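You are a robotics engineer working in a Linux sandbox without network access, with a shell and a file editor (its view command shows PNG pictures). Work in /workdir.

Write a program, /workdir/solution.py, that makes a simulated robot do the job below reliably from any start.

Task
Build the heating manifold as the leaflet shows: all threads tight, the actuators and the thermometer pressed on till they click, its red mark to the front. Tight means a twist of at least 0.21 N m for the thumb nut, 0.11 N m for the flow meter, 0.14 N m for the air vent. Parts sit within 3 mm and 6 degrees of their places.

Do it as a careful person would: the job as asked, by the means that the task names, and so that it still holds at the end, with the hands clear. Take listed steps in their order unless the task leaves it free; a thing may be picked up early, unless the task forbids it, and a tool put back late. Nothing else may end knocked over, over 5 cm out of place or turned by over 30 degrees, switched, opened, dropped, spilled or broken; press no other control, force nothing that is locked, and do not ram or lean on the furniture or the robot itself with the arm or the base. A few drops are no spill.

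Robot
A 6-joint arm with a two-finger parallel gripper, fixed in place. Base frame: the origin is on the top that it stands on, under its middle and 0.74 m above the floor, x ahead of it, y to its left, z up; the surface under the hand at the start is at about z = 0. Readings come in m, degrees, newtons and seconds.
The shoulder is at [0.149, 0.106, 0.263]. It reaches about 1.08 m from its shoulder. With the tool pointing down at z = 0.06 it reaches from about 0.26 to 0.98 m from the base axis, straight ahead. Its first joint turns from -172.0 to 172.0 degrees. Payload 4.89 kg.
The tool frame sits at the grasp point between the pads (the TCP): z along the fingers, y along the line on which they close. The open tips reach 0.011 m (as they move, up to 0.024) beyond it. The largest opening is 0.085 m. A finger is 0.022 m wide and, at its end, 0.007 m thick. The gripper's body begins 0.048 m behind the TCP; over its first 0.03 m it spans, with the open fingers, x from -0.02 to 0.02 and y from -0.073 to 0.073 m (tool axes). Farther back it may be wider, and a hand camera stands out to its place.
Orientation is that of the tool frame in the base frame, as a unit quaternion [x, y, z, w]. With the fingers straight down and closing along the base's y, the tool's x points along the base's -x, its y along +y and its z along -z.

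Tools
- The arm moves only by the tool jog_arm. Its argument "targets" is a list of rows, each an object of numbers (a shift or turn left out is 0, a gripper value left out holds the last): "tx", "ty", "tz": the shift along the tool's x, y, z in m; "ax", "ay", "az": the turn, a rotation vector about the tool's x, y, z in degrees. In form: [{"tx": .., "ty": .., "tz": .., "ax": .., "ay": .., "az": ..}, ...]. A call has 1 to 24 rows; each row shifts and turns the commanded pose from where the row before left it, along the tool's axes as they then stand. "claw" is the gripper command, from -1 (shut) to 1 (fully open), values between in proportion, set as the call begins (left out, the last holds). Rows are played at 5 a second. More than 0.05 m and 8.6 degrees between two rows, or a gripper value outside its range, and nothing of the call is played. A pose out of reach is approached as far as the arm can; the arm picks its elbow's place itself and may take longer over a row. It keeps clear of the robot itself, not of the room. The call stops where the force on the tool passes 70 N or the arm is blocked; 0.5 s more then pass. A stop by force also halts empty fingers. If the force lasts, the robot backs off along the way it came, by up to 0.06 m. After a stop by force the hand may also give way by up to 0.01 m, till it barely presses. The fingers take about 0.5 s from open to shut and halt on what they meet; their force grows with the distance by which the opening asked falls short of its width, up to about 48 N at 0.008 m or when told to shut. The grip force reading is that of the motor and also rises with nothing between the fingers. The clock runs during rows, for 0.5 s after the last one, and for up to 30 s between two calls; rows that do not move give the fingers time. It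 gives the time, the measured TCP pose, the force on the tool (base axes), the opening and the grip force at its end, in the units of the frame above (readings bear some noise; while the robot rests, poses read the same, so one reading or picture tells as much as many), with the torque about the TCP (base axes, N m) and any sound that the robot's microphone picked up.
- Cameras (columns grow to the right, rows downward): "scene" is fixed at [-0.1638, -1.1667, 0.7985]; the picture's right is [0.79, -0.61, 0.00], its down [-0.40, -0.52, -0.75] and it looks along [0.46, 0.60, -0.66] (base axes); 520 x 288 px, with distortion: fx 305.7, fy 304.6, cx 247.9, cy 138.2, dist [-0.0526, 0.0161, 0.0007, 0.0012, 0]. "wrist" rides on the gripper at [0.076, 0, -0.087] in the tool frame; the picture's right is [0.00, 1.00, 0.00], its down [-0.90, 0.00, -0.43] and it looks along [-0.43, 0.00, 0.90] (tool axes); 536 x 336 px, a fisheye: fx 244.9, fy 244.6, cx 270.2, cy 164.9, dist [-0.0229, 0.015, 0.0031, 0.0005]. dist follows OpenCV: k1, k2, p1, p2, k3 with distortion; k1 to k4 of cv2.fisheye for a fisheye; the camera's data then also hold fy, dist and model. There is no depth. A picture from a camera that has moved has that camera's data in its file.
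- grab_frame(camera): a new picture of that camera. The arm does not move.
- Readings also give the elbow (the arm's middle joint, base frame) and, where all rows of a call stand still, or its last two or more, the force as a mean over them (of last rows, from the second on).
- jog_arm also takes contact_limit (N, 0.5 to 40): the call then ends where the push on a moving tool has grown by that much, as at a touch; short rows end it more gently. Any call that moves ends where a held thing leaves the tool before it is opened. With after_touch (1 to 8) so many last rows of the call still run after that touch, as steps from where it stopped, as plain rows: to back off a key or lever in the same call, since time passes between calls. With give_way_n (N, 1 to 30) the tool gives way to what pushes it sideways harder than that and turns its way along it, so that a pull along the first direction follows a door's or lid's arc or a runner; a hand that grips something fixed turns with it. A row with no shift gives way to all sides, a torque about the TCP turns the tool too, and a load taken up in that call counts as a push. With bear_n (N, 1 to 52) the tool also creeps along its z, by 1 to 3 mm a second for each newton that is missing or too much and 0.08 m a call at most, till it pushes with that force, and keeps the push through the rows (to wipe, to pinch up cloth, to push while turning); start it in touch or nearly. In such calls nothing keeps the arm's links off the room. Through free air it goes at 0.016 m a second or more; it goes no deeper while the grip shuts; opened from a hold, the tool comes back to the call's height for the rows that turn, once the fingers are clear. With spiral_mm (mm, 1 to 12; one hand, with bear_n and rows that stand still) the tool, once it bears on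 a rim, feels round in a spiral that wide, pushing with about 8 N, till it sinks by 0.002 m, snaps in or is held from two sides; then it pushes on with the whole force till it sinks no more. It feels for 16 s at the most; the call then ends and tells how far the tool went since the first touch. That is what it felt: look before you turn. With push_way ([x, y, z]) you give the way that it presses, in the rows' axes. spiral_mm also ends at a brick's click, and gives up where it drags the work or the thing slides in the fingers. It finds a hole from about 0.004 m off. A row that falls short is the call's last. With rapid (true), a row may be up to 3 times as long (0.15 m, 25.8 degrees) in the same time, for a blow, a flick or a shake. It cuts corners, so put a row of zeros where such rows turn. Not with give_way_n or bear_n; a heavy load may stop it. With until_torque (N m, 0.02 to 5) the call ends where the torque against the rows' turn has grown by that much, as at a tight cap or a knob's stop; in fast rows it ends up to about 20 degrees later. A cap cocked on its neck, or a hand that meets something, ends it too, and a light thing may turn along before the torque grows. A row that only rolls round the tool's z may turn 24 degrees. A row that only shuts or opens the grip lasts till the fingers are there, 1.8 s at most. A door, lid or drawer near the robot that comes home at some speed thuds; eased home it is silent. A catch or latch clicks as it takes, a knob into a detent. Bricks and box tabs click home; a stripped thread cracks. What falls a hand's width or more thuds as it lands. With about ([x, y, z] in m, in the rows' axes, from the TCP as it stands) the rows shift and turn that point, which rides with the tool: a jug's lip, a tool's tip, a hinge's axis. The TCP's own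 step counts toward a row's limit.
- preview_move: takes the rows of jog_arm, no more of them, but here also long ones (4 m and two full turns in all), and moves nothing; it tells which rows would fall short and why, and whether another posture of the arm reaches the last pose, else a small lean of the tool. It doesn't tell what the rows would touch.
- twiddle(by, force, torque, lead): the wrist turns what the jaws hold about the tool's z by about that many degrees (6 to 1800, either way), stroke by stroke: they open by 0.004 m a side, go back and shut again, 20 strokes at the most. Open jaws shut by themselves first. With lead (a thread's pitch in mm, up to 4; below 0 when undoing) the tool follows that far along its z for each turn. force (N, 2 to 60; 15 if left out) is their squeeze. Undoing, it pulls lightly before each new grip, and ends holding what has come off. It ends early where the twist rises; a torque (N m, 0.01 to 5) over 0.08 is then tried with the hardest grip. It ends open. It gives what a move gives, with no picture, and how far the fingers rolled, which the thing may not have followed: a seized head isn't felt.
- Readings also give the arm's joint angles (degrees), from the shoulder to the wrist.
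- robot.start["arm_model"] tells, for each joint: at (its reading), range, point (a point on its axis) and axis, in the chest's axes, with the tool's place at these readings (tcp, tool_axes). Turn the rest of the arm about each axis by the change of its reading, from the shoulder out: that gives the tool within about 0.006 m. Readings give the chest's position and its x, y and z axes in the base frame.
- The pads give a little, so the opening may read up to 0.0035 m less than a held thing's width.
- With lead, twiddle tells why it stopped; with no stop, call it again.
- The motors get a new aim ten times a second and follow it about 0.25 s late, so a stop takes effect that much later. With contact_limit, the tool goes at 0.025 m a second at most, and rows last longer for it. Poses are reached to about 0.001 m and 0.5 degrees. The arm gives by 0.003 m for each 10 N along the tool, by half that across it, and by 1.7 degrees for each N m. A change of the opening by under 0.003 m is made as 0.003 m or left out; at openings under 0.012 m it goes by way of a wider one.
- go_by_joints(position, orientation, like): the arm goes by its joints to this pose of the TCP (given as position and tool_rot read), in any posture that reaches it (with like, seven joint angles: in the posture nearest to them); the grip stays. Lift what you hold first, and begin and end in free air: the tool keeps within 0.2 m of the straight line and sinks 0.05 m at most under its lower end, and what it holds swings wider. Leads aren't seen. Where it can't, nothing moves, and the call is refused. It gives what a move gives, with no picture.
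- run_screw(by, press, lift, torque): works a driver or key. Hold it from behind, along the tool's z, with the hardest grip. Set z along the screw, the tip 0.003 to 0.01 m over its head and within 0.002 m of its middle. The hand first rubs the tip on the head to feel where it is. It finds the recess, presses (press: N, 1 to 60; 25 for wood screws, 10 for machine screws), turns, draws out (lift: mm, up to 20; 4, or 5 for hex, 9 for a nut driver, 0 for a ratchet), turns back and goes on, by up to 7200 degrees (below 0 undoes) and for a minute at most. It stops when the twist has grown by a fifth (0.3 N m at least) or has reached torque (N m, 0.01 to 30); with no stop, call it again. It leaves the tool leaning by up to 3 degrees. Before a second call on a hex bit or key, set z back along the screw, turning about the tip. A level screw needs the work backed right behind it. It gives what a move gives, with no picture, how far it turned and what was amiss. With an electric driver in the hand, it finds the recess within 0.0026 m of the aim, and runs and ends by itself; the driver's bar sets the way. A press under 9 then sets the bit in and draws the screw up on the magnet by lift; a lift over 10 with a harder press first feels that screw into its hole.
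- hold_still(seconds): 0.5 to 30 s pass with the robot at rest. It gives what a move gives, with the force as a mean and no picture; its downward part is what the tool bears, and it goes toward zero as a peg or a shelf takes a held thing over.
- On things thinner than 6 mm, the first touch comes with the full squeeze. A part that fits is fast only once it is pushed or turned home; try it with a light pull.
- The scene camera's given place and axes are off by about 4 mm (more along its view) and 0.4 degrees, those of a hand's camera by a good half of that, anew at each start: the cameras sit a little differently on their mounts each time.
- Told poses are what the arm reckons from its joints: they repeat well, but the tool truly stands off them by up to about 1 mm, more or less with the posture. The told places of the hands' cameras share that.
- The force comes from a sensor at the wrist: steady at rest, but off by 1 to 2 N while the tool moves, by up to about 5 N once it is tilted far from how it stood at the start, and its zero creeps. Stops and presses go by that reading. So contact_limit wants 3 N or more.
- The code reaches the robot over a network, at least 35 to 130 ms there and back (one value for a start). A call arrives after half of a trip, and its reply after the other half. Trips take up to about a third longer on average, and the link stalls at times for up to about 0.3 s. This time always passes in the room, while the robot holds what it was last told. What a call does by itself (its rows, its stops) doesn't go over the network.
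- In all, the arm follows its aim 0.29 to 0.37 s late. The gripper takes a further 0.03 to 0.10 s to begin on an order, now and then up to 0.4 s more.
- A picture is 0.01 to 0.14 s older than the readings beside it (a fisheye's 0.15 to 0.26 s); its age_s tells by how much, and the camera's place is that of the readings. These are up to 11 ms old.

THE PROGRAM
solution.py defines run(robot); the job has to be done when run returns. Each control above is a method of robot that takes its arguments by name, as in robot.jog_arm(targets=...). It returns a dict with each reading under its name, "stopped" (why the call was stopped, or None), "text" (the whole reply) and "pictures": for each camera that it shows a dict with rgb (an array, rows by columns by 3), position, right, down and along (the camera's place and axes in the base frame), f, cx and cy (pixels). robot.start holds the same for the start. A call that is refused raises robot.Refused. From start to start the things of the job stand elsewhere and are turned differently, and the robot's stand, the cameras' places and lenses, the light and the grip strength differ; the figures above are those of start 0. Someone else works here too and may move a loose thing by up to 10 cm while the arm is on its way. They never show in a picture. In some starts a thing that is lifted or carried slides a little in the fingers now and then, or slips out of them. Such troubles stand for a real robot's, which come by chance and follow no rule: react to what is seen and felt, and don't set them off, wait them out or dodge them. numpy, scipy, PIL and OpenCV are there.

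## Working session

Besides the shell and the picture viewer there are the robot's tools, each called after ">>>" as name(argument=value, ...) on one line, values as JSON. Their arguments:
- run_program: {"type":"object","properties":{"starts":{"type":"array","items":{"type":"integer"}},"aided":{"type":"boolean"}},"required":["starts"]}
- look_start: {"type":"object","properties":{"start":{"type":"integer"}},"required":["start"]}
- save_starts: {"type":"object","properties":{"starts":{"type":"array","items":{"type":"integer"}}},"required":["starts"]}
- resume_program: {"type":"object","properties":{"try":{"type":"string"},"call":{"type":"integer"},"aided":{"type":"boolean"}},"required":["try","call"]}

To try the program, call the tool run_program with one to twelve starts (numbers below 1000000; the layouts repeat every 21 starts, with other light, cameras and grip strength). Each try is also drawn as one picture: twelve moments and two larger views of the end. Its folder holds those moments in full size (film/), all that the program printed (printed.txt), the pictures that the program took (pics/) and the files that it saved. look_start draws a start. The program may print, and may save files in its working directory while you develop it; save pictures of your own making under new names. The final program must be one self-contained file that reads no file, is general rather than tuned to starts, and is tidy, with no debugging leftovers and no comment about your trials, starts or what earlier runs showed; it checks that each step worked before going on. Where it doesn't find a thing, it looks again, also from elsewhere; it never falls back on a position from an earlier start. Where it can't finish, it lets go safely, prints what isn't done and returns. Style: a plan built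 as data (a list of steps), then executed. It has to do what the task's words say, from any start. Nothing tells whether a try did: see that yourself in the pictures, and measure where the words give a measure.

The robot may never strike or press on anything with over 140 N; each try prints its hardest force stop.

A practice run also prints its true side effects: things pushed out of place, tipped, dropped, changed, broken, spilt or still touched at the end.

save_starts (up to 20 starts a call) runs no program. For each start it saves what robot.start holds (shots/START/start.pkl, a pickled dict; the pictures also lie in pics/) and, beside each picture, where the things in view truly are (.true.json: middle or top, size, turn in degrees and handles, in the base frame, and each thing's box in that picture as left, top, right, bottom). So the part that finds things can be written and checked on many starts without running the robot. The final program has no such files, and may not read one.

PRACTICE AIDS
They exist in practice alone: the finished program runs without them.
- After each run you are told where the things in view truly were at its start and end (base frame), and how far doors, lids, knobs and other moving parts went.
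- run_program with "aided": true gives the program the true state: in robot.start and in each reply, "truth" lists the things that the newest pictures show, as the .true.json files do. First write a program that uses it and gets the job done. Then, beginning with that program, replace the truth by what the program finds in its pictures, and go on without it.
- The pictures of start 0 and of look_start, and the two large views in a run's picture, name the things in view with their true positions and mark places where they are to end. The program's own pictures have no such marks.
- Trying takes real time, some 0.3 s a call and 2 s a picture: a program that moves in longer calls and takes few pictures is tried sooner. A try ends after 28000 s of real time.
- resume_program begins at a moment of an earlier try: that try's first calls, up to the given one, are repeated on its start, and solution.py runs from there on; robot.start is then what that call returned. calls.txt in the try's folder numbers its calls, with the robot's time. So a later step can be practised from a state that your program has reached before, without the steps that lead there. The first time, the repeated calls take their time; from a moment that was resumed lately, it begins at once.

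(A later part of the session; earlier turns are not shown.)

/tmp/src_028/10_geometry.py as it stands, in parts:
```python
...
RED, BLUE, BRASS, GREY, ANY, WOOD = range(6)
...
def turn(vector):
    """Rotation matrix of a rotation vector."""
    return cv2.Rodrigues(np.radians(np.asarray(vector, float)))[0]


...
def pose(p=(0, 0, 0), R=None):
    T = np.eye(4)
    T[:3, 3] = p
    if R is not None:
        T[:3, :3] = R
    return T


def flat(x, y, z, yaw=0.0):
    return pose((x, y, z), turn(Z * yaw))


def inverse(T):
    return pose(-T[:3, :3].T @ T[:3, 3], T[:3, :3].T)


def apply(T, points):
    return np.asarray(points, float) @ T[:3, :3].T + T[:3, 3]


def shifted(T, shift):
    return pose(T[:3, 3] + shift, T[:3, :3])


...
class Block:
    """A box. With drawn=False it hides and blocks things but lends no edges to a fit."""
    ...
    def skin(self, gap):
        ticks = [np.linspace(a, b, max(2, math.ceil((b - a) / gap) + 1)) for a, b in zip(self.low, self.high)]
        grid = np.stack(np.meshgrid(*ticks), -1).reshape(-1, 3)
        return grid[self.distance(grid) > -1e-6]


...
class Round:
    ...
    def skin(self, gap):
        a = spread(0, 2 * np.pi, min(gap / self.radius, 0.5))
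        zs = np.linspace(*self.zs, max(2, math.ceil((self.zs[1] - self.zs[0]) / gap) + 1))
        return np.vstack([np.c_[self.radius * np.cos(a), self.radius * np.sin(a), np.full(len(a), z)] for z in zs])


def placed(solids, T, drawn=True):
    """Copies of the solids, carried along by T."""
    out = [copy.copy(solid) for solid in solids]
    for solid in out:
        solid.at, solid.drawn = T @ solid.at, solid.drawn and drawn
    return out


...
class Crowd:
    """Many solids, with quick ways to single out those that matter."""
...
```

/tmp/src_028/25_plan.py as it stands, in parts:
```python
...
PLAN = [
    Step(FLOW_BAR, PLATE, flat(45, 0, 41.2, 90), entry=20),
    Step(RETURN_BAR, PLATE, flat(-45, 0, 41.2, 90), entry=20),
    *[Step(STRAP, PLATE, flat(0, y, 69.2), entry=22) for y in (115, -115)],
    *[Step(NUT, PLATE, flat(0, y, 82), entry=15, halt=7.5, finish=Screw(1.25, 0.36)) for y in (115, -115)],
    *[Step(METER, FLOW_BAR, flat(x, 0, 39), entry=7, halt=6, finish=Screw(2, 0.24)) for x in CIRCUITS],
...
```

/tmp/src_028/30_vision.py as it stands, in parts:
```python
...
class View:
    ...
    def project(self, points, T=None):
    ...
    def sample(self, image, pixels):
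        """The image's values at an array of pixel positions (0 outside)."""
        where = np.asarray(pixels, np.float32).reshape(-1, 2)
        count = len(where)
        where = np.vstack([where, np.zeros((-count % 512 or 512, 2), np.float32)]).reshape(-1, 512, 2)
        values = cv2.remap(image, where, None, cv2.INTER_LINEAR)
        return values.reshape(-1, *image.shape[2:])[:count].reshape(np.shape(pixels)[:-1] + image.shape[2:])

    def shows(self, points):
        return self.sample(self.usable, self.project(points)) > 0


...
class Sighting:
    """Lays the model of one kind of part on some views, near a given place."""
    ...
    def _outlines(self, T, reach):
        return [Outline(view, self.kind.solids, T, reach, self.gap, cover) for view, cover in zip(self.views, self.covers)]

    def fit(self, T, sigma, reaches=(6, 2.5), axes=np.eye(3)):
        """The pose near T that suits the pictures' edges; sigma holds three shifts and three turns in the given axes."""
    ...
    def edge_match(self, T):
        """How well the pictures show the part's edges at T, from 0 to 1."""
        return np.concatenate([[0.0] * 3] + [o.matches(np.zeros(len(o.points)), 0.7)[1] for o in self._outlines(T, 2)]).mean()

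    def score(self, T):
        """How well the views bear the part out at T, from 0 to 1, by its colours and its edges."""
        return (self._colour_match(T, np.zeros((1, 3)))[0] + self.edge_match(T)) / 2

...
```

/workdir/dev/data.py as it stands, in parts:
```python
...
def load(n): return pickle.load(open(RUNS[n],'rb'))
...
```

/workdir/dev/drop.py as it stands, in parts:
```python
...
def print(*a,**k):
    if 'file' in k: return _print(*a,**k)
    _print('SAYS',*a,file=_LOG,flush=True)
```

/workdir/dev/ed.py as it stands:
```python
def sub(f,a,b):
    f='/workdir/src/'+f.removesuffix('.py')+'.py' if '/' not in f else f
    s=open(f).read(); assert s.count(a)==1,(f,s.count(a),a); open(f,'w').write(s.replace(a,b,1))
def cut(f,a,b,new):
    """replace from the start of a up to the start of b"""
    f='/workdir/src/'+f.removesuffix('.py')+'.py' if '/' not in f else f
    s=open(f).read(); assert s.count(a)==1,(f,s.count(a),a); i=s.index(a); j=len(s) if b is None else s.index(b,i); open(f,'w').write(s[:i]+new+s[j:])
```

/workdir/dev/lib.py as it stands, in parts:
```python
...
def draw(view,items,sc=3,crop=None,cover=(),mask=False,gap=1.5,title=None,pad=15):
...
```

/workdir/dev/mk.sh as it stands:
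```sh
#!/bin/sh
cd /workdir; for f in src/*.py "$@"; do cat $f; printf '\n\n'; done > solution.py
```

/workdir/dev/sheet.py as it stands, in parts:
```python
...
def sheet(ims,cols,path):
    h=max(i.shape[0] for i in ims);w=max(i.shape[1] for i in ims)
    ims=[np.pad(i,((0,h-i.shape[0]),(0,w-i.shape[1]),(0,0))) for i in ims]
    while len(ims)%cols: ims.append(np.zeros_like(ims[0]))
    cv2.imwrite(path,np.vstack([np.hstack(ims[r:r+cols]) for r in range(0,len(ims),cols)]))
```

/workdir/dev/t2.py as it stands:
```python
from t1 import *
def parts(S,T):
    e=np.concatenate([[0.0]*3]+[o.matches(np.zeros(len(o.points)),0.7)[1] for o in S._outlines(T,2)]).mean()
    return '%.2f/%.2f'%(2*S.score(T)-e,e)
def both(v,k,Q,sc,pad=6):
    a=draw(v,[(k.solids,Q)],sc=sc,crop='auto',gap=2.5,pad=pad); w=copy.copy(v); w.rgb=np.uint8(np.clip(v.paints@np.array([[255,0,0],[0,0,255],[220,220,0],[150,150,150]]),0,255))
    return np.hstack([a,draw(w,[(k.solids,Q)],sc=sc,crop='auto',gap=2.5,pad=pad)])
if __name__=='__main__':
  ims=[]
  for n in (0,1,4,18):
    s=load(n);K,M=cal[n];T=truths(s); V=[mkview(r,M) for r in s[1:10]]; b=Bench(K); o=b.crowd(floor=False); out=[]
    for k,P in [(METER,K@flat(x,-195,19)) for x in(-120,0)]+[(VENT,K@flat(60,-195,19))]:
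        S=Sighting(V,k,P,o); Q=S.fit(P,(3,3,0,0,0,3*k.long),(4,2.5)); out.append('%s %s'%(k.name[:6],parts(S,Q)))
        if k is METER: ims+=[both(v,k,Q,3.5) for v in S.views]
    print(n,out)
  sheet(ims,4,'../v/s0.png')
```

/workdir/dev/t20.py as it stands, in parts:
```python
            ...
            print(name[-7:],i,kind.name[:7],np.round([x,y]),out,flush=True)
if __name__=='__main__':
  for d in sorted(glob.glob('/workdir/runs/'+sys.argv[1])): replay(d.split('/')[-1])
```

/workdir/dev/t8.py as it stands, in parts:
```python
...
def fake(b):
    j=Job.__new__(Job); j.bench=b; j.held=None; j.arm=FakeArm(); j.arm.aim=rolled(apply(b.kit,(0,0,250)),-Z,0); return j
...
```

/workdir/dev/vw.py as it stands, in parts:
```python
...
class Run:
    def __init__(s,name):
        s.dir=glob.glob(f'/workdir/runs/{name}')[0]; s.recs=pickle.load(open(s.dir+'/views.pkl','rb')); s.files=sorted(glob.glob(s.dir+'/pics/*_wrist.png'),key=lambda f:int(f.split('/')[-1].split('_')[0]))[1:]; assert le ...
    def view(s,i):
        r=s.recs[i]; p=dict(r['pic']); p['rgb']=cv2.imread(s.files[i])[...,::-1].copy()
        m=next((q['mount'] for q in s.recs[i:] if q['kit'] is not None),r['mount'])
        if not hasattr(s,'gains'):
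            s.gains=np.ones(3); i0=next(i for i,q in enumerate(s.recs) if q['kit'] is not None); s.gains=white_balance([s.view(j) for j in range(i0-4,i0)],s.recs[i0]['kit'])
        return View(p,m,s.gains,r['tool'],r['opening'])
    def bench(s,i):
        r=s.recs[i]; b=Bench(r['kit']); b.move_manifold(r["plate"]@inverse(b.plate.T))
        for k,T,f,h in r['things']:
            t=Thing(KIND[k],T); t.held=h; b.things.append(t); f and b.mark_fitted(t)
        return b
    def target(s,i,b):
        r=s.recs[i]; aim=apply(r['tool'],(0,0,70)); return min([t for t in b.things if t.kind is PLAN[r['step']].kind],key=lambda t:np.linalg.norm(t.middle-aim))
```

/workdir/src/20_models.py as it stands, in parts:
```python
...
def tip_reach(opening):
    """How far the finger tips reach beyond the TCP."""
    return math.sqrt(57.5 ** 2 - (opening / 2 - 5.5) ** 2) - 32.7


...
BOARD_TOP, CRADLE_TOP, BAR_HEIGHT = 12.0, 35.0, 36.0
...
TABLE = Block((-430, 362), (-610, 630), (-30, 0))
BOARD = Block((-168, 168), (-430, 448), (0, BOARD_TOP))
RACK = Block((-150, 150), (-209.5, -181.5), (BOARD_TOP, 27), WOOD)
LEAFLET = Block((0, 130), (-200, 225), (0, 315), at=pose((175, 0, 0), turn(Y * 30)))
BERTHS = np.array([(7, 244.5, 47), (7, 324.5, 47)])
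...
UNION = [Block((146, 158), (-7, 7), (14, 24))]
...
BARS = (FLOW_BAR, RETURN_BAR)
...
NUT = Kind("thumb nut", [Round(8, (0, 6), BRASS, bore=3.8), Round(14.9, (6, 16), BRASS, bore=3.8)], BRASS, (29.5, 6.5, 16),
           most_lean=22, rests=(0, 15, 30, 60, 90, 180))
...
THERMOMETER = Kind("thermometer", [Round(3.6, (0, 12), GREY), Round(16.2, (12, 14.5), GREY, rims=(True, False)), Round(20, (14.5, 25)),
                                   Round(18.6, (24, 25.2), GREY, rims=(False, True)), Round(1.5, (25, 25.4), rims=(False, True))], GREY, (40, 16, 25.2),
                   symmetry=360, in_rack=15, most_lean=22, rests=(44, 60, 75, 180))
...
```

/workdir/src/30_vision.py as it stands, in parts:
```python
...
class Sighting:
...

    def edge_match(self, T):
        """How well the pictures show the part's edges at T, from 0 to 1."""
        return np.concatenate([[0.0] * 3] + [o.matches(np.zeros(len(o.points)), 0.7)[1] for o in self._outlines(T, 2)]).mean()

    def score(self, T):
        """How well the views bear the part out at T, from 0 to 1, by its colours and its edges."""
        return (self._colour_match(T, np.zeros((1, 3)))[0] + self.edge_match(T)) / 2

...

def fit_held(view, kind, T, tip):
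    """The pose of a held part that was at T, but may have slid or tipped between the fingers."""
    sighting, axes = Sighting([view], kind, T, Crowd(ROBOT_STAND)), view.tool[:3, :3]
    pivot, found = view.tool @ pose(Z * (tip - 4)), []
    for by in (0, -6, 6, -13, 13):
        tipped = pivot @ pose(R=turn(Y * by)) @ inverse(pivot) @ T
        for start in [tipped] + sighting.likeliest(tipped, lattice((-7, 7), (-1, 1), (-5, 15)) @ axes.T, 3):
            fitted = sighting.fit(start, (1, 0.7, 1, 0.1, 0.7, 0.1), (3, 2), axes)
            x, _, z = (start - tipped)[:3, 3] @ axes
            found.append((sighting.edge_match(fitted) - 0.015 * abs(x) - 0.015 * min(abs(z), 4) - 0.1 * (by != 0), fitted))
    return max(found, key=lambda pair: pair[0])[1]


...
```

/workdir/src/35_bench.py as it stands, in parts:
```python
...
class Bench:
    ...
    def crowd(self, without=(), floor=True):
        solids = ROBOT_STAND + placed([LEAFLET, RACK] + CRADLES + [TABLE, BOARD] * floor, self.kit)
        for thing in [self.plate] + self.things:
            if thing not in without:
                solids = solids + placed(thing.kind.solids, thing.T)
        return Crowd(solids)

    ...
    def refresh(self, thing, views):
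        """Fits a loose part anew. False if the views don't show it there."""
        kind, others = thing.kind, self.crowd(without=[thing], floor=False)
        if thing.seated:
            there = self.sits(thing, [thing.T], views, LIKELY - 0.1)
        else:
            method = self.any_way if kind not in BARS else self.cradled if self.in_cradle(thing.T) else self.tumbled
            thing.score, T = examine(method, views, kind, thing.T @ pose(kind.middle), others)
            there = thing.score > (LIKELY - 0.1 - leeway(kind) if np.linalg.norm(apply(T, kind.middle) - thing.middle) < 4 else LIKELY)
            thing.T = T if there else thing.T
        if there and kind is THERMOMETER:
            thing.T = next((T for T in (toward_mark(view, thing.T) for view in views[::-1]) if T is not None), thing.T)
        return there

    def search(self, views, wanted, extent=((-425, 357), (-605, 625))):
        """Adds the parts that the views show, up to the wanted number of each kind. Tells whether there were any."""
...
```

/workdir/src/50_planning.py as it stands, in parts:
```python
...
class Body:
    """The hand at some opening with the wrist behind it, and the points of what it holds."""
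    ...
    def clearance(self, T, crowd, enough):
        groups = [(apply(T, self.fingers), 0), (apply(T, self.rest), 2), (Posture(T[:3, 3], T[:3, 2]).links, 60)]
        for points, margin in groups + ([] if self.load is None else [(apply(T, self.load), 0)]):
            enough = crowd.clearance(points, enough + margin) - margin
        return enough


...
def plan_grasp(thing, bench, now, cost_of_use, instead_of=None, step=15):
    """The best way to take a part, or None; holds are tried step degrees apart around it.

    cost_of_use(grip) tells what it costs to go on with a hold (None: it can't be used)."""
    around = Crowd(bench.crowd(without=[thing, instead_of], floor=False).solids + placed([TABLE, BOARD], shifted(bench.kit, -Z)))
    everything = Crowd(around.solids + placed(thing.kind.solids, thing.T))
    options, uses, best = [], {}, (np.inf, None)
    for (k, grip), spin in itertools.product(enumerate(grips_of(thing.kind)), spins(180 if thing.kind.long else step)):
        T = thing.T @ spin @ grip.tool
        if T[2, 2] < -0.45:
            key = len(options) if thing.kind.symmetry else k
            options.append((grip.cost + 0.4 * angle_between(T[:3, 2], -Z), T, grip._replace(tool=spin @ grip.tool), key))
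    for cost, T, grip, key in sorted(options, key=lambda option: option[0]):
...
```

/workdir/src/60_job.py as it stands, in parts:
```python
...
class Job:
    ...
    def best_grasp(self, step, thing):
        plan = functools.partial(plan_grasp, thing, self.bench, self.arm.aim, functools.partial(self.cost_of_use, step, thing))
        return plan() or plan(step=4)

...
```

View /workdir/v/s0.png

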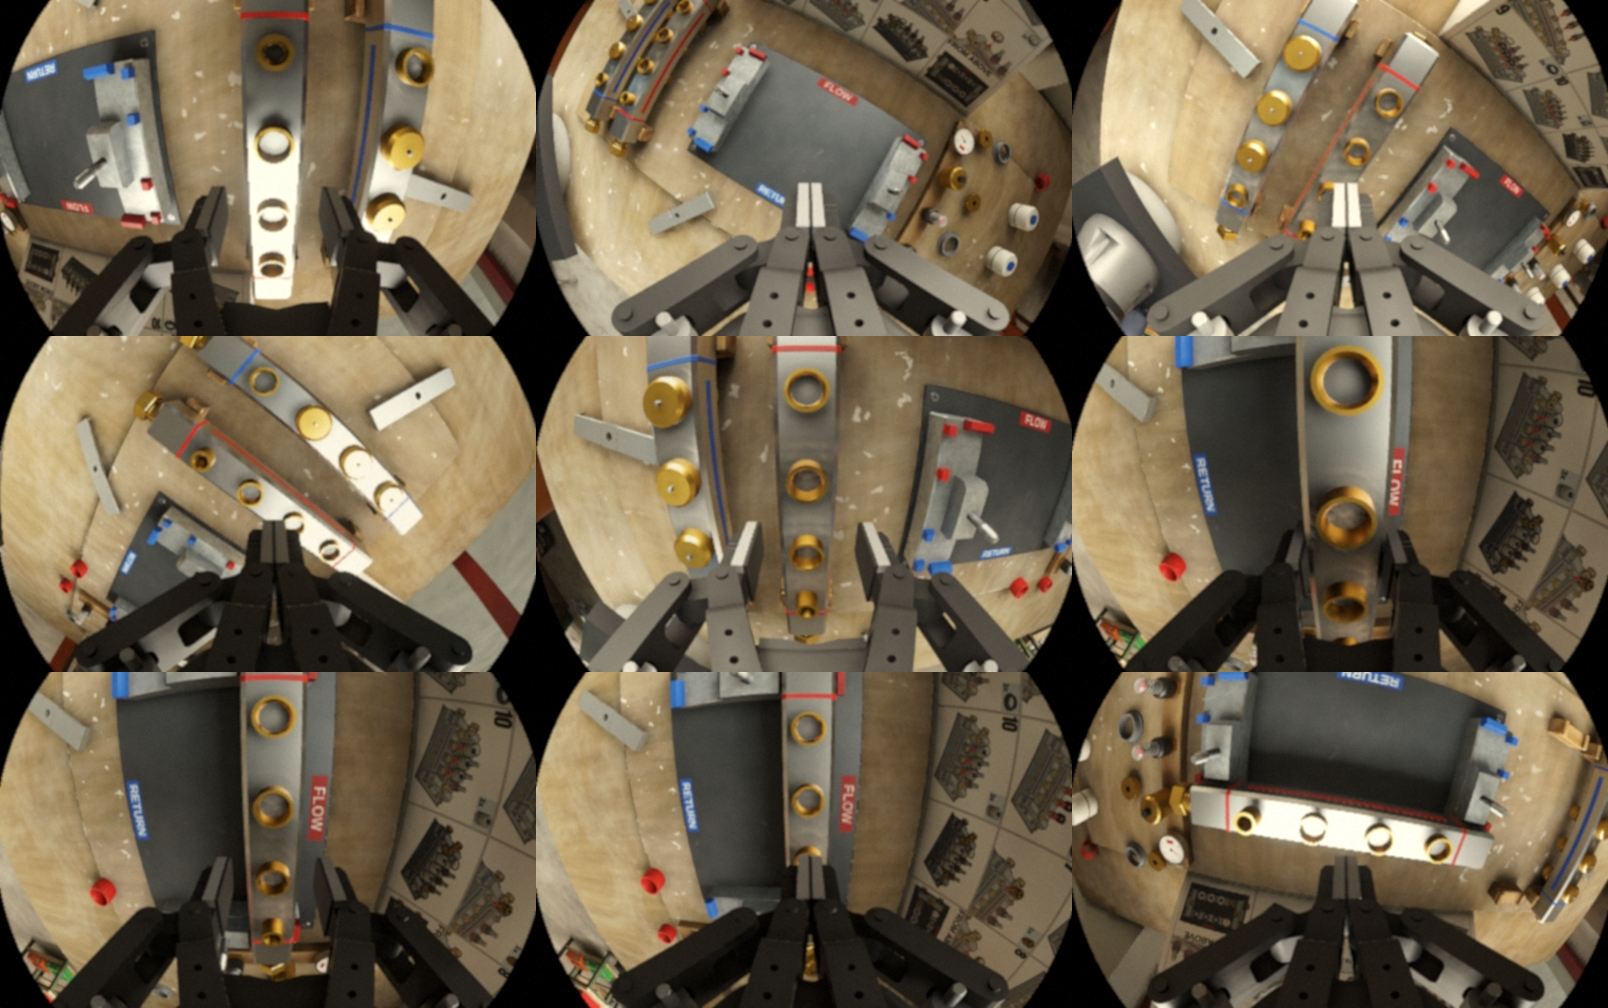

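```bash
cd /workdir/dev && export OMP_NUM_THREADS=1 OPENBLAS_NUM_THREADS=1 && cat > t21.py <<'E'
from vw import *
def ends(kind):
    S=[copy.copy(s) for s in kind.solids]
    for s in S: s.drawn=s.drawn and isinstance(s,Round) and abs(abs(s.at[0,3])-75)<1 and s.at[2,3]>30
    k=copy.copy(kind); k.solids=S; k.long=False; return k
def truepose(r,kind):
    c=[t for t in r['truth'] if t['name']==kind.name]
    if not c or c[0]['tilt']>3: return None
    t=c[0]; return pose(np.array(t['centre'])*1000,turn(Z*(t.get('turn',t.get('yaw'))+180)))@pose(-np.array((10,0,16.9)))
if __name__=='__main__':
  for name in sys.argv[1:]:
   for d in sorted(glob.glob('/workdir/runs/'+name)):
    R=Run(d.split('/')[-1]); out=[]
    for i,r in enumerate(R.recs):
        if r['step'] not in (0,1) or r['kit'] is None or not re.search('approach$|confirm$|insert$|look_at|changes',r['who']): continue
        kind=BARS[r['step']]; T=truepose(r,kind)
        if T is None: continue
        b=R.bench(i); v=R.view(i); others=b.crowd(without=[t for t in b.things if t.kind is kind],floor=False)
        S=Sighting([v],kind,T,others)
        if not S.views: continue
        A=[S.fit(P,(2,2,1,0,0,1),(4,2.5)) for P in (T,T@flat(0,0,0,180))]
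        E=Sighting([v],kind,T,others); E.kind=ends(kind); E.gap=2
        u=[apply(P,UNION[0].skin(3)) for P in A]; br=[(v.sample(v.paints,v.project(p))[:,BRASS]*v.shows(p)).sum()/(v.shows(p).sum()+20) for p in u]
        out.append('%s%d %+.2f %+.2f %+.2f'%(r['who'].split('>')[-1][:3],r['step'],S.score(A[0])-S.score(A[1]),E.edge_match(A[0])-E.edge_match(A[1]),br[0]-br[1]))
    print(d[-7:],' | '.join(out))
E
sed -i '1a import re' t21.py; python - <<'E'
import pickle
r=pickle.load(open('/workdir/runs/029_start72/views.pkl','rb'))[12]; print([t for t in r['truth'] if 'flow bar' in t['name']])
E
python t21.py '029_start7*' '029_start6[0-5]'
```

```text
[{'name': 'flow bar', 'centre': [0.419, 0.03, 0.052], 'size': [0.301, 0.036, 0.07], 'yaw': 45.0, 'tilt': 0, 'foot_top_z': [0.017, 0.087]}]
start70 loo0 +0.06 +0.15 +0.63 | app0 +0.07 +0.27 +0.00 | ins0 +0.02 +0.25 +0.00 | con0 +0.06 +0.44 +0.00 | cha0 +0.08 +0.14 +0.56 | app1 +0.08 +0.39 +0.00 | ins1 +0.08 +0.56 +0.00 | con1 +0.08 +0.52 +0.00 | cha1 +0.09 +0.32 +0.47
start71 loo0 +0.08 +0.35 +0.59 | app0 +0.09 +0.28 +0.00 | ins0 +0.04 +0.45 +0.00 | con0 +0.08 +0.45 +0.00 | cha0 +0.14 +0.33 +0.60 | app1 +0.09 +0.39 +0.00 | ins1 +0.05 +0.31 +0.00 | con1 +0.10 +0.43 +0.00 | cha1 +0.15 +0.37 +0.39
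start72 loo0 +0.07 +0.25 +0.66 | app0 +0.07 +0.14 +0.00 | cha0 +0.07 +0.27 +0.64 | loo0 +0.10 +0.29 -0.00 | loo0 +0.07 +0.18 +0.66 | app0 +0.06 +0.37 +0.00 | ins0 +0.00 -0.06 +0.00 | ins0 +0.02 +0.19 +0.00 | con0 +0.05 +0.38 +0.00 | loo0 +0.08 +0.54 +0.00 | loo0 +0.10 +0.24 +0.64 | cha0 +0.13 +0.17 +0.78 | app1 +0.06 +0.26 +0.00 | ins1 +0.10 +0.30 +0.00 | ins1 +0.10 +0.27 +0.00 | con1 +0.07 +0.33 +0.00 | cha1 +0.07 +0.33 +0.43
start60 loo0 +0.08 +0.23 +0.71 | app0 +0.05 +0.36 +0.00 | ins0 +0.02 +0.32 +0.00 | con0 +0.04 +0.41 +0.00 | cha0 +0.13 +0.34 +0.58 | app1 +0.09 +0.36 +0.00 | ins1 +0.04 +0.33 +0.00 | con1 +0.07 +0.38 +0.00 | cha1 +0.12 +0.24 +0.47
start61 loo0 +0.08 +0.29 +0.66 | app0 +0.10 +0.33 +0.00 | ins0 +0.04 +0.16 +0.00 | con0 +0.11 +0.42 +0.00 | cha0 +0.14 +0.34 +0.69 | app1 +0.08 +0.40 +0.00 | ins1 +0.08 +0.33 +0.00 | con1 +0.09 +0.44 +0.00 | cha1 +0.13 +0.34 +0.81
start63 loo0 +0.06 +0.19 +0.62 | app0 +0.09 +0.27 +0.00 | ins0 +0.03 +0.30 +0.00 | con0 +0.06 +0.51 +0.00 | cha0 +0.10 +0.23 +0.46 | app1 +0.08 +0.41 +0.00 | ins1 +0.05 +0.28 +0.00 | con1 +0.07 +0.50 +0.00 | cha1 +0.12 +0.39 +0.34
start64 loo0 +0.10 +0.35 +0.70 | app0 +0.10 +0.32 +0.00 | ins0 +0.01 +0.27 +0.00 | con0 +0.05 +0.46 +0.00 | cha0 +0.11 +0.24 +0.45 | app1 +0.07 +0.47 +0.00 | ins1 +0.05 +0.47 +0.00 | con1 +0.07 +0.53 +0.00 | cha1 +0.10 +0.42 +0.39
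start65 loo0 +0.08 +0.26 +0.66 | app0 +0.09 +0.34 +0.00 | ins0 +0.04 +0.33 +0.00 | con0 +0.06 +0.48 +0.00 | cha0 +0.11 +0.31 +0.51 | app1 +0.08 +0.49 +0.00 | ins1 +0.05 +0.48 +0.00 | con1 +0.06 +0.46 +0.00 | cha1 +0.07 +0.40 +0.39
```

```bash
cd /workdir/dev && export OMP_NUM_THREADS=1 OPENBLAS_NUM_THREADS=1 && cat > e.py <<'E'
from vw import *
from t8 import fake
ims=[]
for name,i,at in (('029_start68',41,(186.1,-260.8,42.2)),('029_start67',41,(180.8,-229.2,39.4))):
    R=Run(name); b=R.bench(i); th=R.target(i,b); j=fake(b); j.arm.aim=R.recs[i]['tool']; step=PLAN[5]
    b.refresh(th,[R.view(k) for k in (i-2,i-1,i)]); g=j.best_grasp(step,th); K=inverse(b.kit)
    print(name,np.round((K@g.tool)[:3],2),g.grip.lean,g.opening,np.round((K@th.T)[:3,2:].T,2))
    T=pose(apply(b.kit,at),g.tool[:3,:3]); 
    for P in (T,g.tool):
        f=apply(K@P,Body(g.opening).fingers); print(' room floor',b.crowd(without=[th]).clearance(apply(P,Body(g.opening).fingers),20),'nut',Crowd(placed(NUT.solids,th.T)).clearance(apply(P,Body(g.opening).fingers),20),'rest',b.crowd().clearance(apply(P,Body(g.opening).rest),40))
        for s in (-1,1): print('   tip corners',np.round(apply(K@P,[(x,s*(g.opening/2+y),tip_reach(g.opening)) for x in (-11,11) for y in (0,7.5)]),0).tolist())
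    for k in (i-1,i):
        v=R.view(k); ims.append(draw(v,[(NUT.solids,th.T),([BOARD],b.kit)],sc=2))
sheet(ims,2,'../v/s0.png')
E
python e.py
```

```text
029_start68 [[ 9.3000e-01 -3.4000e-01  1.7000e-01  1.8663e+02]
 [-3.7000e-01 -8.8000e-01  2.9000e-01 -2.5840e+02]
 [ 5.0000e-02 -3.3000e-01 -9.4000e-01  3.6100e+01]] 50 43.5 [[   0.6    -0.47    0.65]
 [ 179.02 -244.26    6.48]]
 room floor 1.8226962567562737 nut 7.697840633618474 rest 40
   tip corners [[187.0, -231.0, 28.0], [190.0, -224.0, 30.0], [207.0, -239.0, 29.0], [210.0, -233.0, 31.0]]
   tip corners [[172.0, -269.0, 13.0], [170.0, -276.0, 11.0], [193.0, -278.0, 14.0], [190.0, -284.0, 12.0]]
 room floor 1.5401385240886327 nut 7.132115270543769 rest 40
   tip corners [[188.0, -229.0, 22.0], [190.0, -222.0, 24.0], [208.0, -237.0, 23.0], [211.0, -230.0, 25.0]]
   tip corners [[173.0, -267.0, 7.0], [170.0, -274.0, 5.0], [193.0, -275.0, 8.0], [191.0, -282.0, 6.0]]
029_start67 [[-8.8000e-01 -4.6000e-01  8.0000e-02  1.8152e+02]
 [-4.4000e-01  8.8000e-01  2.0000e-01 -2.2817e+02]
 [-1.6000e-01  1.4000e-01 -9.8000e-01  3.6400e+01]] 75 43.5 [[   0.83    0.37    0.41]
 [ 173.9  -227.95    9.78]]
 room floor 5.0703971197824345 nut 7.133017371411112 rest 27.613799742191883
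   tip corners [[202.0, -239.0, 16.0], [206.0, -246.0, 15.0], [183.0, -249.0, 13.0], [186.0, -255.0, 12.0]]
   tip corners [[182.0, -201.0, 22.0], [179.0, -194.0, 23.0], [163.0, -211.0, 19.0], [159.0, -204.0, 20.0]]
 room floor 2.8979247852663548 nut 7.103742785590649 rest 25.258208229560413
   tip corners [[203.0, -238.0, 13.0], [207.0, -245.0, 12.0], [184.0, -248.0, 10.0], [187.0, -254.0, 9.0]]
   tip corners [[183.0, -200.0, 19.0], [179.0, -193.0, 20.0], [164.0, -210.0, 16.0], [160.0, -203.0, 17.0]]
```

View /workdir/v/s0.png

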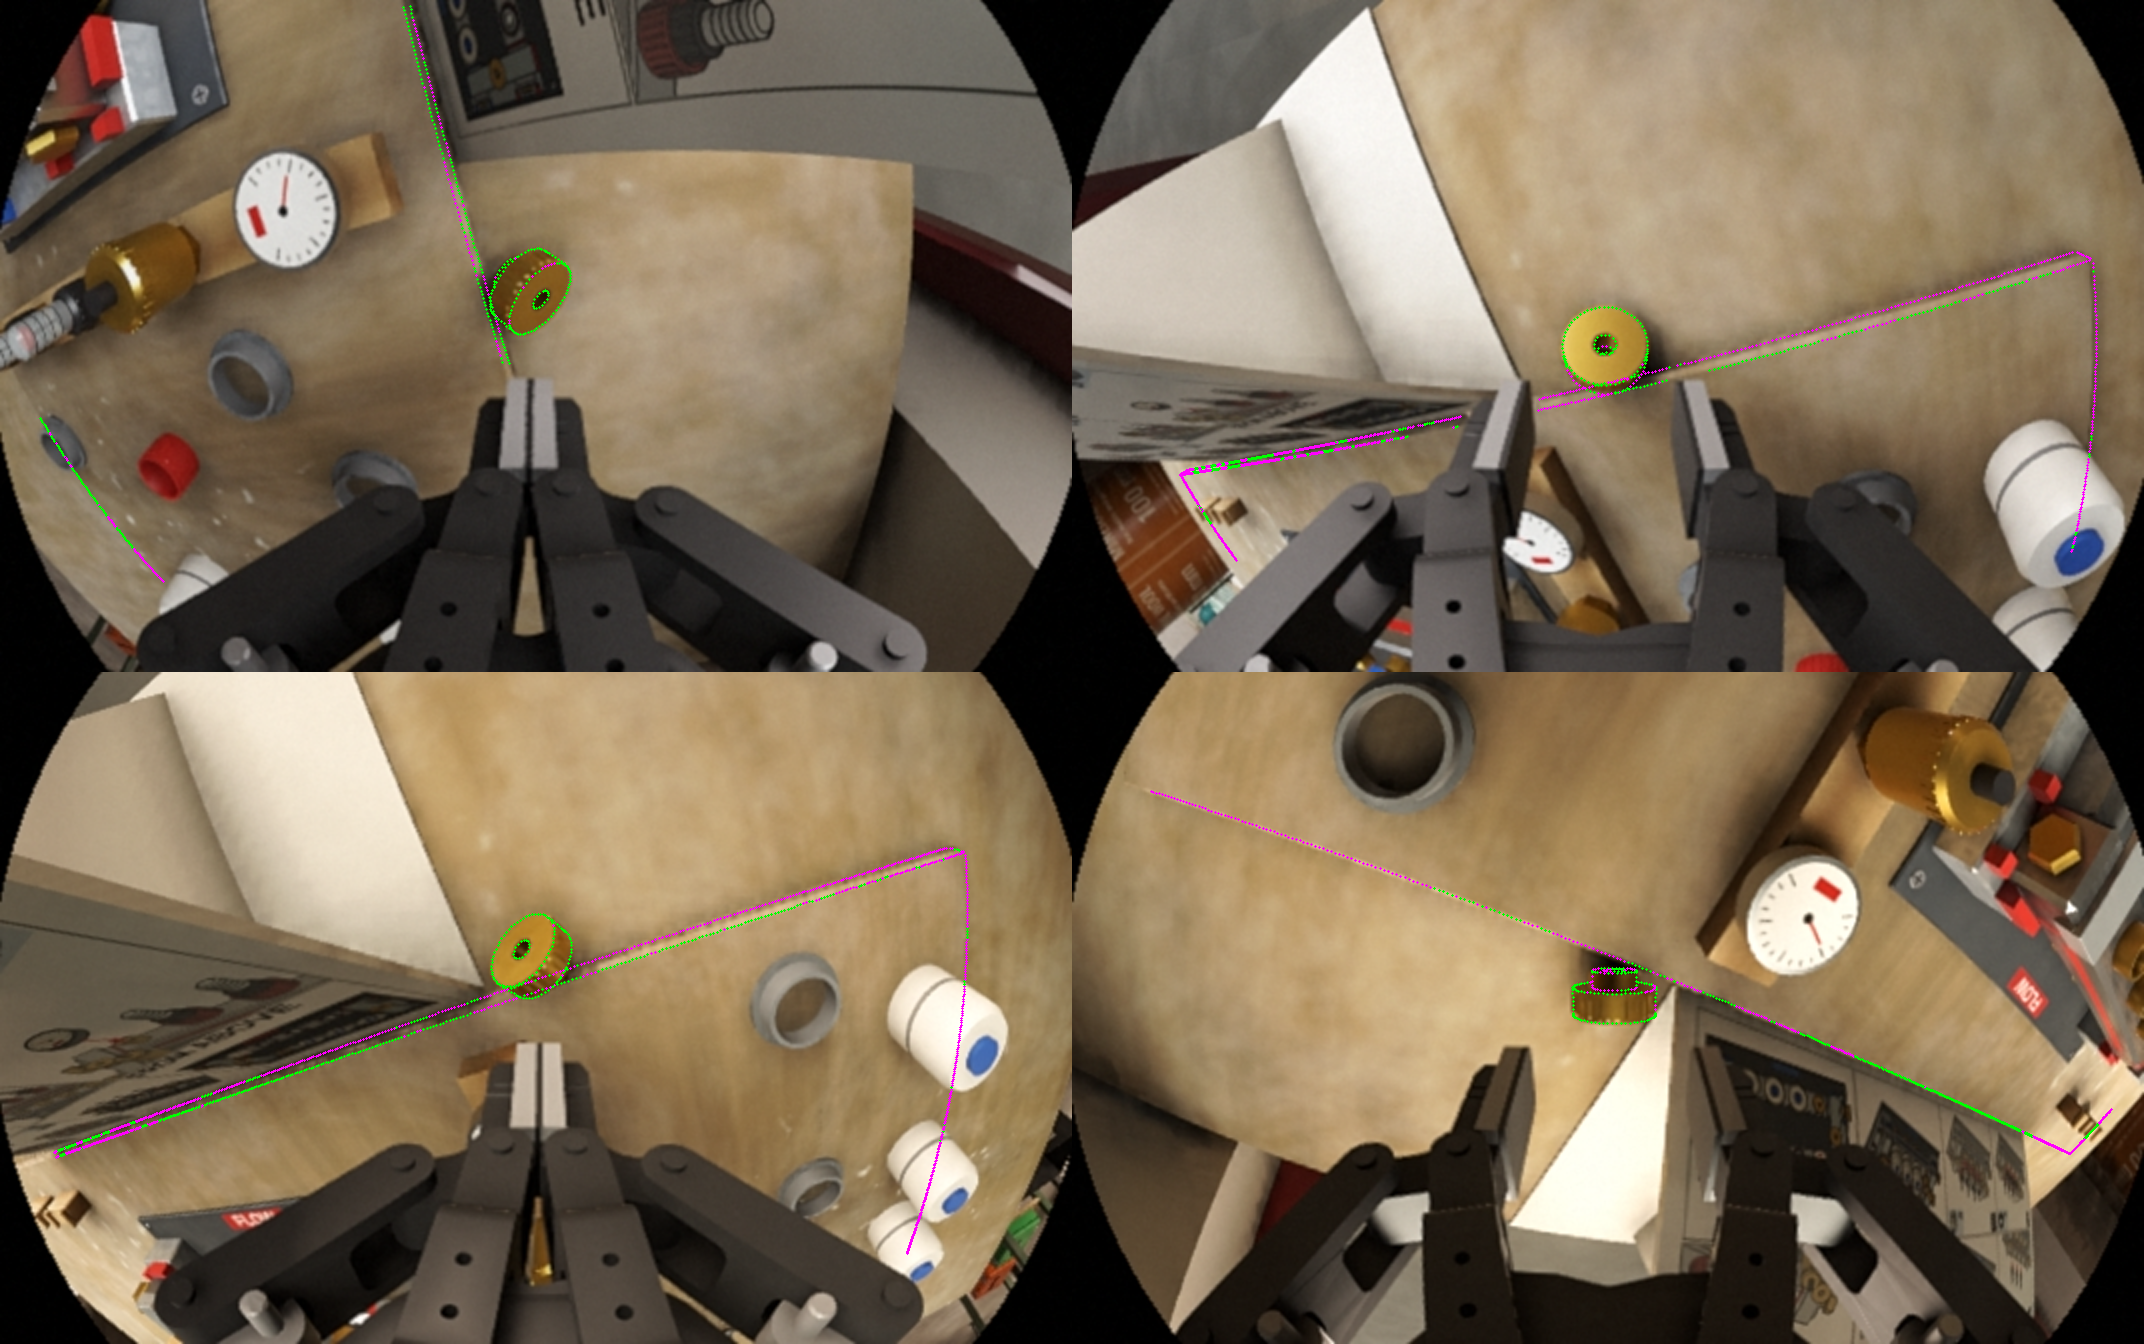

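```bash
cd /workdir/dev && export OMP_NUM_THREADS=1 OPENBLAS_NUM_THREADS=1 && cat > e.py <<'E'
from vw import *
def ortho(v,kit,xs,ys,z,cell=0.25):
    g=np.dstack(np.meshgrid(np.arange(*xs,cell),np.arange(*ys,cell),indexing='ij')); P=apply(kit,np.dstack([g,g[...,0]*0+z]))
    im=cv2.remap(v.rgb[...,::-1].copy(),v.project(P).astype(np.float32),None,cv2.INTER_CUBIC)
    for x in range(xs[0],xs[1],10): cv2.line(im,(0,int((x-xs[0])/cell)),(12,int((x-xs[0])/cell)),(0,255,0)); cv2.putText(im,str(x),(14,int((x-xs[0])/cell)+4),0,0.35,(0,255,0))
    for y in range(ys[0],ys[1],10): cv2.line(im,(int((y-ys[0])/cell),0),(int((y-ys[0])/cell),12),(0,255,0)); y%20 or cv2.putText(im,str(y),(int((y-ys[0])/cell)-12,24),0,0.35,(0,255,0))
    return im
ims=[]
for name,ids in (('029_start67',(39,40,41)),('029_start68',(39,40,41))):
    R=Run(name)
    for i in ids:
        v=R.view(i); print(np.round(apply(inverse(R.recs[i]['kit']),v.eye))); ims.append(ortho(v,R.recs[i]['kit'],(140,230),(-280,-160),12))
sheet(ims,3,'../v/s0.png')
E
python e.py
```

```text
[ 103. -292.  155.]
[ 239. -248.  182.]
[ 104. -288.  158.]
[ 234. -326.  165.]
[ 201. -189.  177.]
[ 232. -326.  165.]
```

View /workdir/v/s0.png

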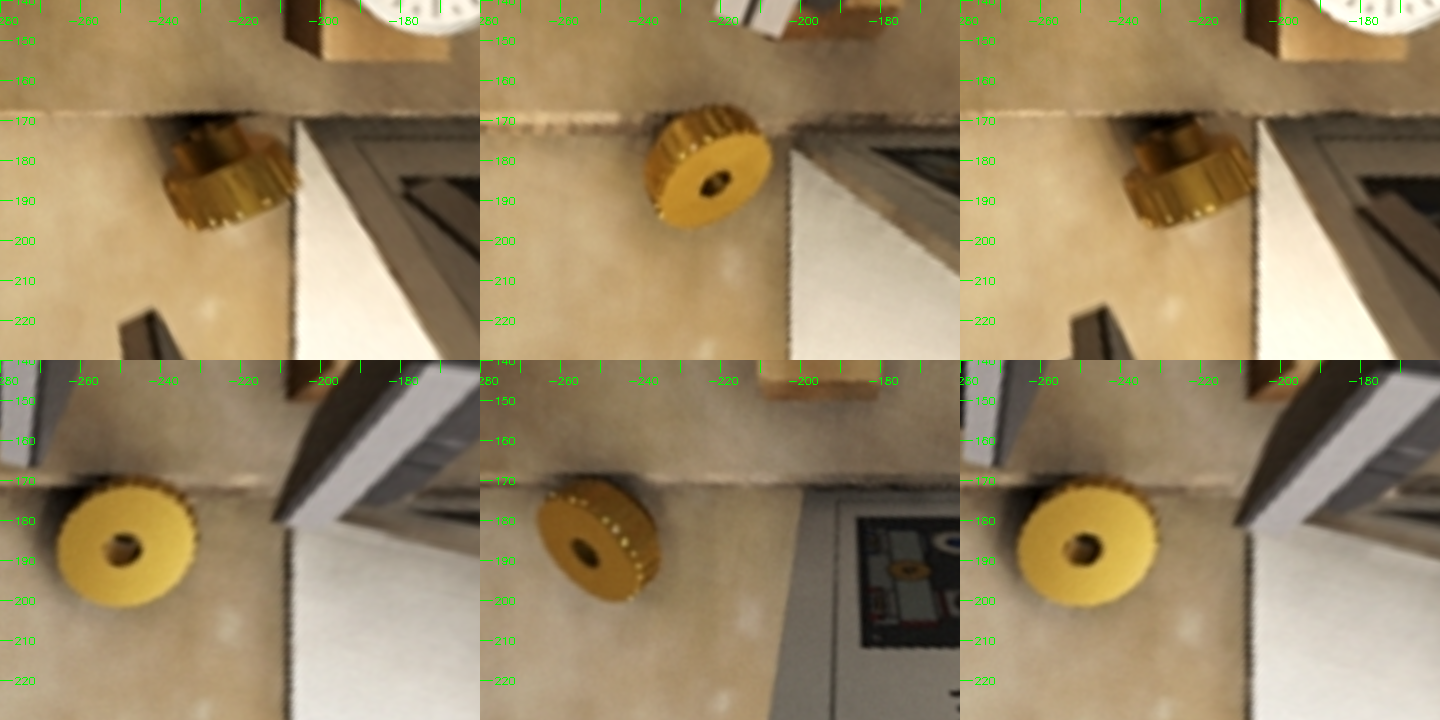

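```bash
cd /workdir/dev && export OMP_NUM_THREADS=1 OPENBLAS_NUM_THREADS=1 && cat > e.py <<'E'
from ed import *
sub('20_models','''BOARD = Block((-168, 168), (-430, 448), (0, BOARD_TOP))
''','''BOARD = Block((-168, 168), (-430, 448), (0, BOARD_TOP))
FLOOR = [TABLE, Block((-170.5, 170.5), (-432.5, 450.5), (0, BOARD_TOP))]  # the board with its bevelled rim
''')
sub('35_bench','[TABLE, BOARD] * floor','FLOOR * floor')
sub('50_planning','placed([TABLE, BOARD], shifted(bench.kit, -Z))','placed(FLOOR, shifted(bench.kit, -Z))')
cut('30_vision','    def edge_match(self, T):','    def score(self, T):','''    def edge_match(self, T, above=-np.inf):
        """How well the pictures show the part's edges at T, from 0 to 1; only those above some height on it count."""
        matches = [o.matches(np.zeros(len(o.points)), 0.7)[1][o.points[:, 2] > above] for o in self._outlines(T, 2)]
        return np.concatenate([[0.0] * 3] + matches).mean()

''')
sub('30_vision','''

def fit_held(''','''
    def right_way_round(self, T):
        """An upright bar's pose, turned end for end if its ports and its union show that it lies that way."""
        ways = [self.fit(way, (2, 2, 0, 0, 0, 1), (4, 2.5)) for way in (T, T @ flat(0, 0, 0, 180))]
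        return max(ways, key=lambda way: self.score(way) + self.edge_match(way, above=BAR_HEIGHT + 1))


def fit_held(''')
sub('35_bench','''        if there and kind is THERMOMETER:
''','''        if there and kind in BARS and thing.tilt < 20:
            thing.T = Sighting(views, kind, thing.T, others).right_way_round(thing.T)
        if there and kind is THERMOMETER:
''')
E
python e.py; cat > e.py <<'E'
from t21 import *
for d in sorted(glob.glob('/workdir/runs/02[589]_*')):
    R=Run(d.split('/')[-1]); out=[]
    for i,r in enumerate(R.recs):
        if r['step'] not in (0,1) or r['kit'] is None or not re.search('approach$',r['who']): continue
        kind=BARS[r['step']]; T=truepose(r,kind)
        if T is None: continue
        b=R.bench(i); v=R.view(i); th=[t for t in b.things if t.kind is kind][0]
        th.T=th.T@flat(0,0,0,180*(th.T[:3,0]@T[:3,0]>0)); ok=b.refresh(th,[v])
        S=Sighting([v],kind,T,b.crowd(without=[th],floor=False)); m=[S.score(P)+S.edge_match(P,37) for P in (th.T,S.fit(th.T@flat(0,0,0,180),(2,2,0,0,0,1),(4,2.5)))]
        out.append('%s%s %.2f d%.1f'%('' if ok else 'NO ','+' if th.T[:3,0]@T[:3,0]>0 else 'WRONG',m[0]-m[1],np.linalg.norm((th.T-T)[:2,3])))
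    print(d[-2:],' '.join(out),end=' | ')
E
python e.py; (python t8.py 0 1 2 3 4 5 6 7 8 9 > /tmp/a.txt 2>&1 &  python t8.py 10 11 12 13 14 15 16 17 18 19 > /tmp/b.txt 2>&1; wait); echo; cat /tmp/a.txt /tmp/b.txt | cut -c1-400
```

```text
18 NO WRONG -0.34 d1.5 + 0.27 d1.8 | 23 NO WRONG -0.29 d0.8 + 0.30 d0.6 | 24 NO WRONG -0.32 d1.0 + 0.24 d0.7 | 25 + 0.21 d0.8 + 0.25 d0.6 | 26 NO WRONG -0.39 d1.2 + 0.25 d0.8 | 27 + 0.20 d1.0 + 0.26 d1.1 | 28 + 0.18 d0.8 + 0.28 d0.8 | 30 NO WRONG -0.14 d0.1 + 0.21 d0.5 | 33 + 0.21 d0.5 + 0.24 d0.4 | 34 + 0.15 d0.7 + 0.24 d0.5 | 38 + 0.16 d0.4 + 0.25 d1.1 | 39 + 0.21 d0.4 + 0.24 d0.5 | 52 NO WRONG -0.37 d1.7 + 0.29 d0.8 | 53 + 0.20 d0.7 + 0.25 d0.2 | 54 NO WRONG -0.31 d0.9 + 0.27 d0.9 | 55 NO WRONG -0.58 d1.7 + 0.25 d0.8 | 56 NO WRONG -0.33 d1.1 + 0.27 d0.7 | 57 + 0.20 d0.8 + 0.23 d0.7 | 58 + 0.20 d0.9 + 0.21 d1.5 + 0.24 d0.6 | 59 NO WRONG -0.30 d0.7 + 0.27 d1.0 | 60 + 0.20 d0.5 + 0.22 d1.1 | 61 + 0.22 d1.1 + 0.23 d1.4 | 63 + 0.15 d1.1 + 0.26 d1.0 | 64 + 0.22 d1.3 + 0.22 d0.8 | 65 + 0.16 d0.4 + 0.28 d0.4 | 66 NO WRONG -0.37 d1.1 + 0.30 d0.8 | 67 + 0.16 d0.5 + 0.23 d1.0 | 68 NO WRONG -0.36 d1.8 + 0.27 d0.8 | 69 + 0.22 d0.7 + 0.21 d0.7 | 70 + 0.18 d0.7 + 0.28 d0.8 | 71 + 0.21 d0.8 + 0.22 d0.4 | 72 + 0.16 d1.0 + 0.21 d0.7 + 0.22 d0.6 | 
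0 4 s clamp  t0 l20 c26/2 | thumb  t17 l40 c40/72 rest t0 [  0. 250.]
1 4 s clamp  t0 l30 c30/2 | lock r t90 l60 c60/1 NOSKIRT
2 4 s clamp  t0 l30 c30/1 | clamp  t8 l0 c28/3
3 4 s clamp  t0 l20 c26/2 | lock r t84 l60 c60/4 | adapte t0 l30 c45/69 rest t0 [-225.  -50.]
4 5 s clamp  t0 l20 c26/2 | thumb  t71 l75 c108/104 rest t30 [ -0. 250.]
5 7 s clamp  t3 l30 c36/2 | clamp  t11 l6 c30/2 | thumb  t40 l60 c60/78 rest t0 [ -0. 250.] | thumb  t71 l50 c50/75 rest t0 [ -0. 250.]
6 4 s clamp  t0 l20 c26/2 | adapte t28 l40 c40/72 rest t0 [-225.  -50.]
7 4 s clamp  t4 l30 c36/2 | valve  t0 l30 c30/0
8 4 s clamp  t0 l20 c26/2 | thumb  t0 l30 c30/69 rest t0 [  0. 250.]
9 5 s clamp  t11 l12 c36/2 | lock r t0 l40 c55/4
10 4 s clamp  t0 l20 c26/2 | clamp  t0 l0 c22/2 | valve  t0 l30 c30/0
11 5 s clamp  t0 l30 c30/1 | thumb  t58 l40 c40/72 rest t0 [225. 325.]
12 4 s clamp  t5 l30 c48/2
13 4 s clamp  t9 l12 c24/2
14 4 s lock r t88 l50 c50/1
15 4 s clamp  t0 l30 c30/2 | lock r t90 l60 c60/4
16 5 s clamp  t12 l12 c36/2
17 5 s clamp  t0 l20 c26/2 | thumb  t0 l20 c35/0 | lock r t87 l90 c90/150 rest t90 [-225.  -50.] t90 l60 c60/4
18 5 s clamp  t0 l20 c26/2 | clamp  t6 l0 c22/2 | lock r t88 l40 c40/10 | lock r t87 l90 c112/150 rest t90 [-225.    0.] t90 l50 c50/0
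19 4 s clamp  t0 l30 c30/2 | thumb  t90 l75 c93/93 rest t15 [  0. 250.]
```

```bash
cd /workdir/dev && export OMP_NUM_THREADS=1 OPENBLAS_NUM_THREADS=1 && cat > e.py <<'E'
from vw import *
R=Run('028_start59'); print([(i,R.recs[i]['who'][-28:]) for i in range(20,32)]); print([t for t in R.recs[22]['truth'] if 'strap' in t['name']])
ims=[]
for i in (21,22,23,30,31,39):
    v=R.view(i); u=v.project(apply(R.recs[i]['kit'],(-43,276,24))).astype(int); im=np.pad(v.rgb[...,::-1],((75,75),(75,75),(0,0))); u=np.clip(u,0,(535,335))
    ims.append(cv2.resize(im[u[1]:u[1]+150,u[0]:u[0]+150],None,fx=2.5,fy=2.5,interpolation=cv2.INTER_CUBIC))
sheet(ims,3,'../v/s0.png')
E
python e.py
```

```text
[(20, 'fetch>approach'), (21, 'recover>find_again>changes'), (22, 'nd_again>look_around>look_at'), (23, 'nd_again>look_around>look_at'), (24, 'fetch>approach'), (25, 'fetch>approach>look_at'), (26, 'fetch>approach'), (27, 'insert'), (28, 'confirm'), (29, 'confirm>changes'), (30, 'survey>look_at'), (31, 'survey>look_at')]
[{'name': 'clamp strap', 'centre': [0.277, -0.244, 0.024], 'size': [0.024, 0.134, 0.013], 'yaw': 0.0, 'tilt': 90, 'foot_top_z': [0.012, 0.036]}, {'name': 'clamp strap', 'centre': [0.46, -0.069, 0.013], 'size': [0.024, 0.134, 0.013], 'yaw': 121.0, 'tilt': 5, 'foot_top_z': [0.0, 0.025]}]
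```

View /workdir/v/s0.png

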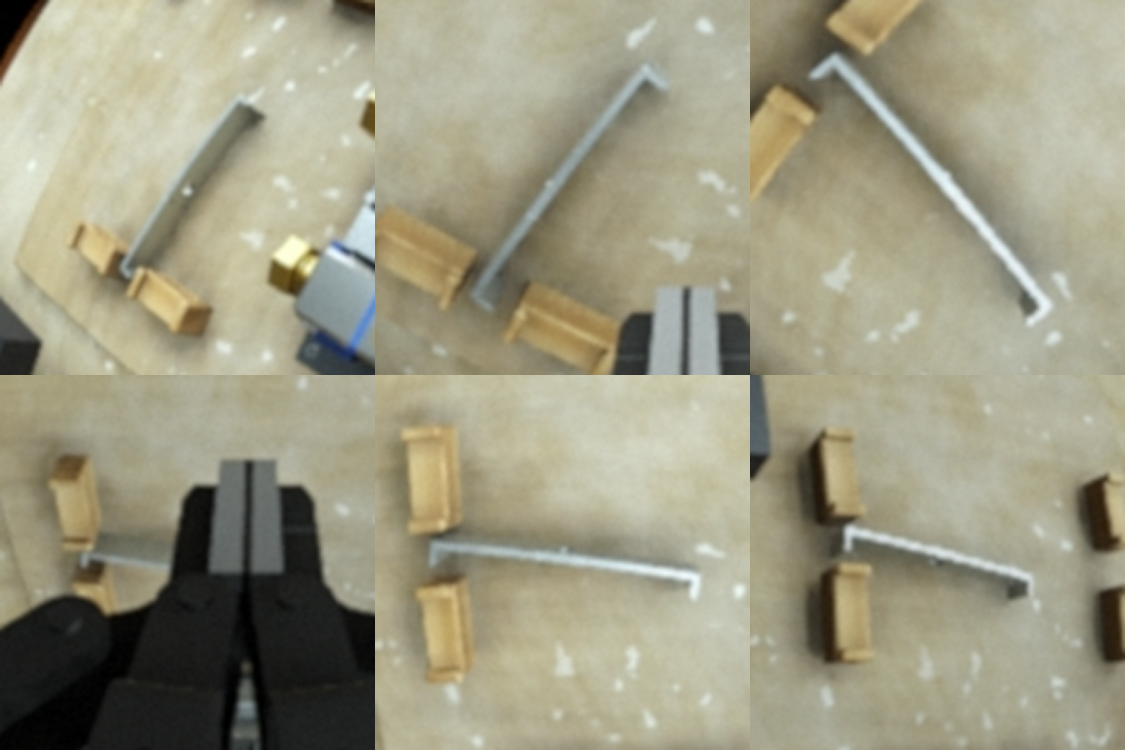

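```bash
cd /workdir && export OMP_NUM_THREADS=1 OPENBLAS_NUM_THREADS=1 && sed -i 's/^DROP=.*/DROP=dict(p=1,steps=(0,1,2,3,4,5,6,7,8,9,10,11,12,13,13,14,15,16,17,18,19),last=19,over=0.2,most=10,fails=2,seed=1,flip=0.25)/' dev/drop.py && cd dev && (timeout 300 python mock.py 0 2 > /tmp/m1.txt 2>&1 & timeout 300 python mock.py 0.08 24 > /tmp/m2.txt 2>&1; wait); tail -n 5 /tmp/m1.txt; tail -n 5 /tmp/m2.txt; cd ..; dev/mk.sh dev/dbg.py dev/drop.py && python -c "import solution"; grep -c DROP solution.py
```

```text
2 ok 10 calls 276 t915 cpu11 setbacks 0 
24 ok 4 calls 218 t760 cpu22 setbacks 15 Stopped: the lock ring could not be fitted. Not fitted: lock
9
```

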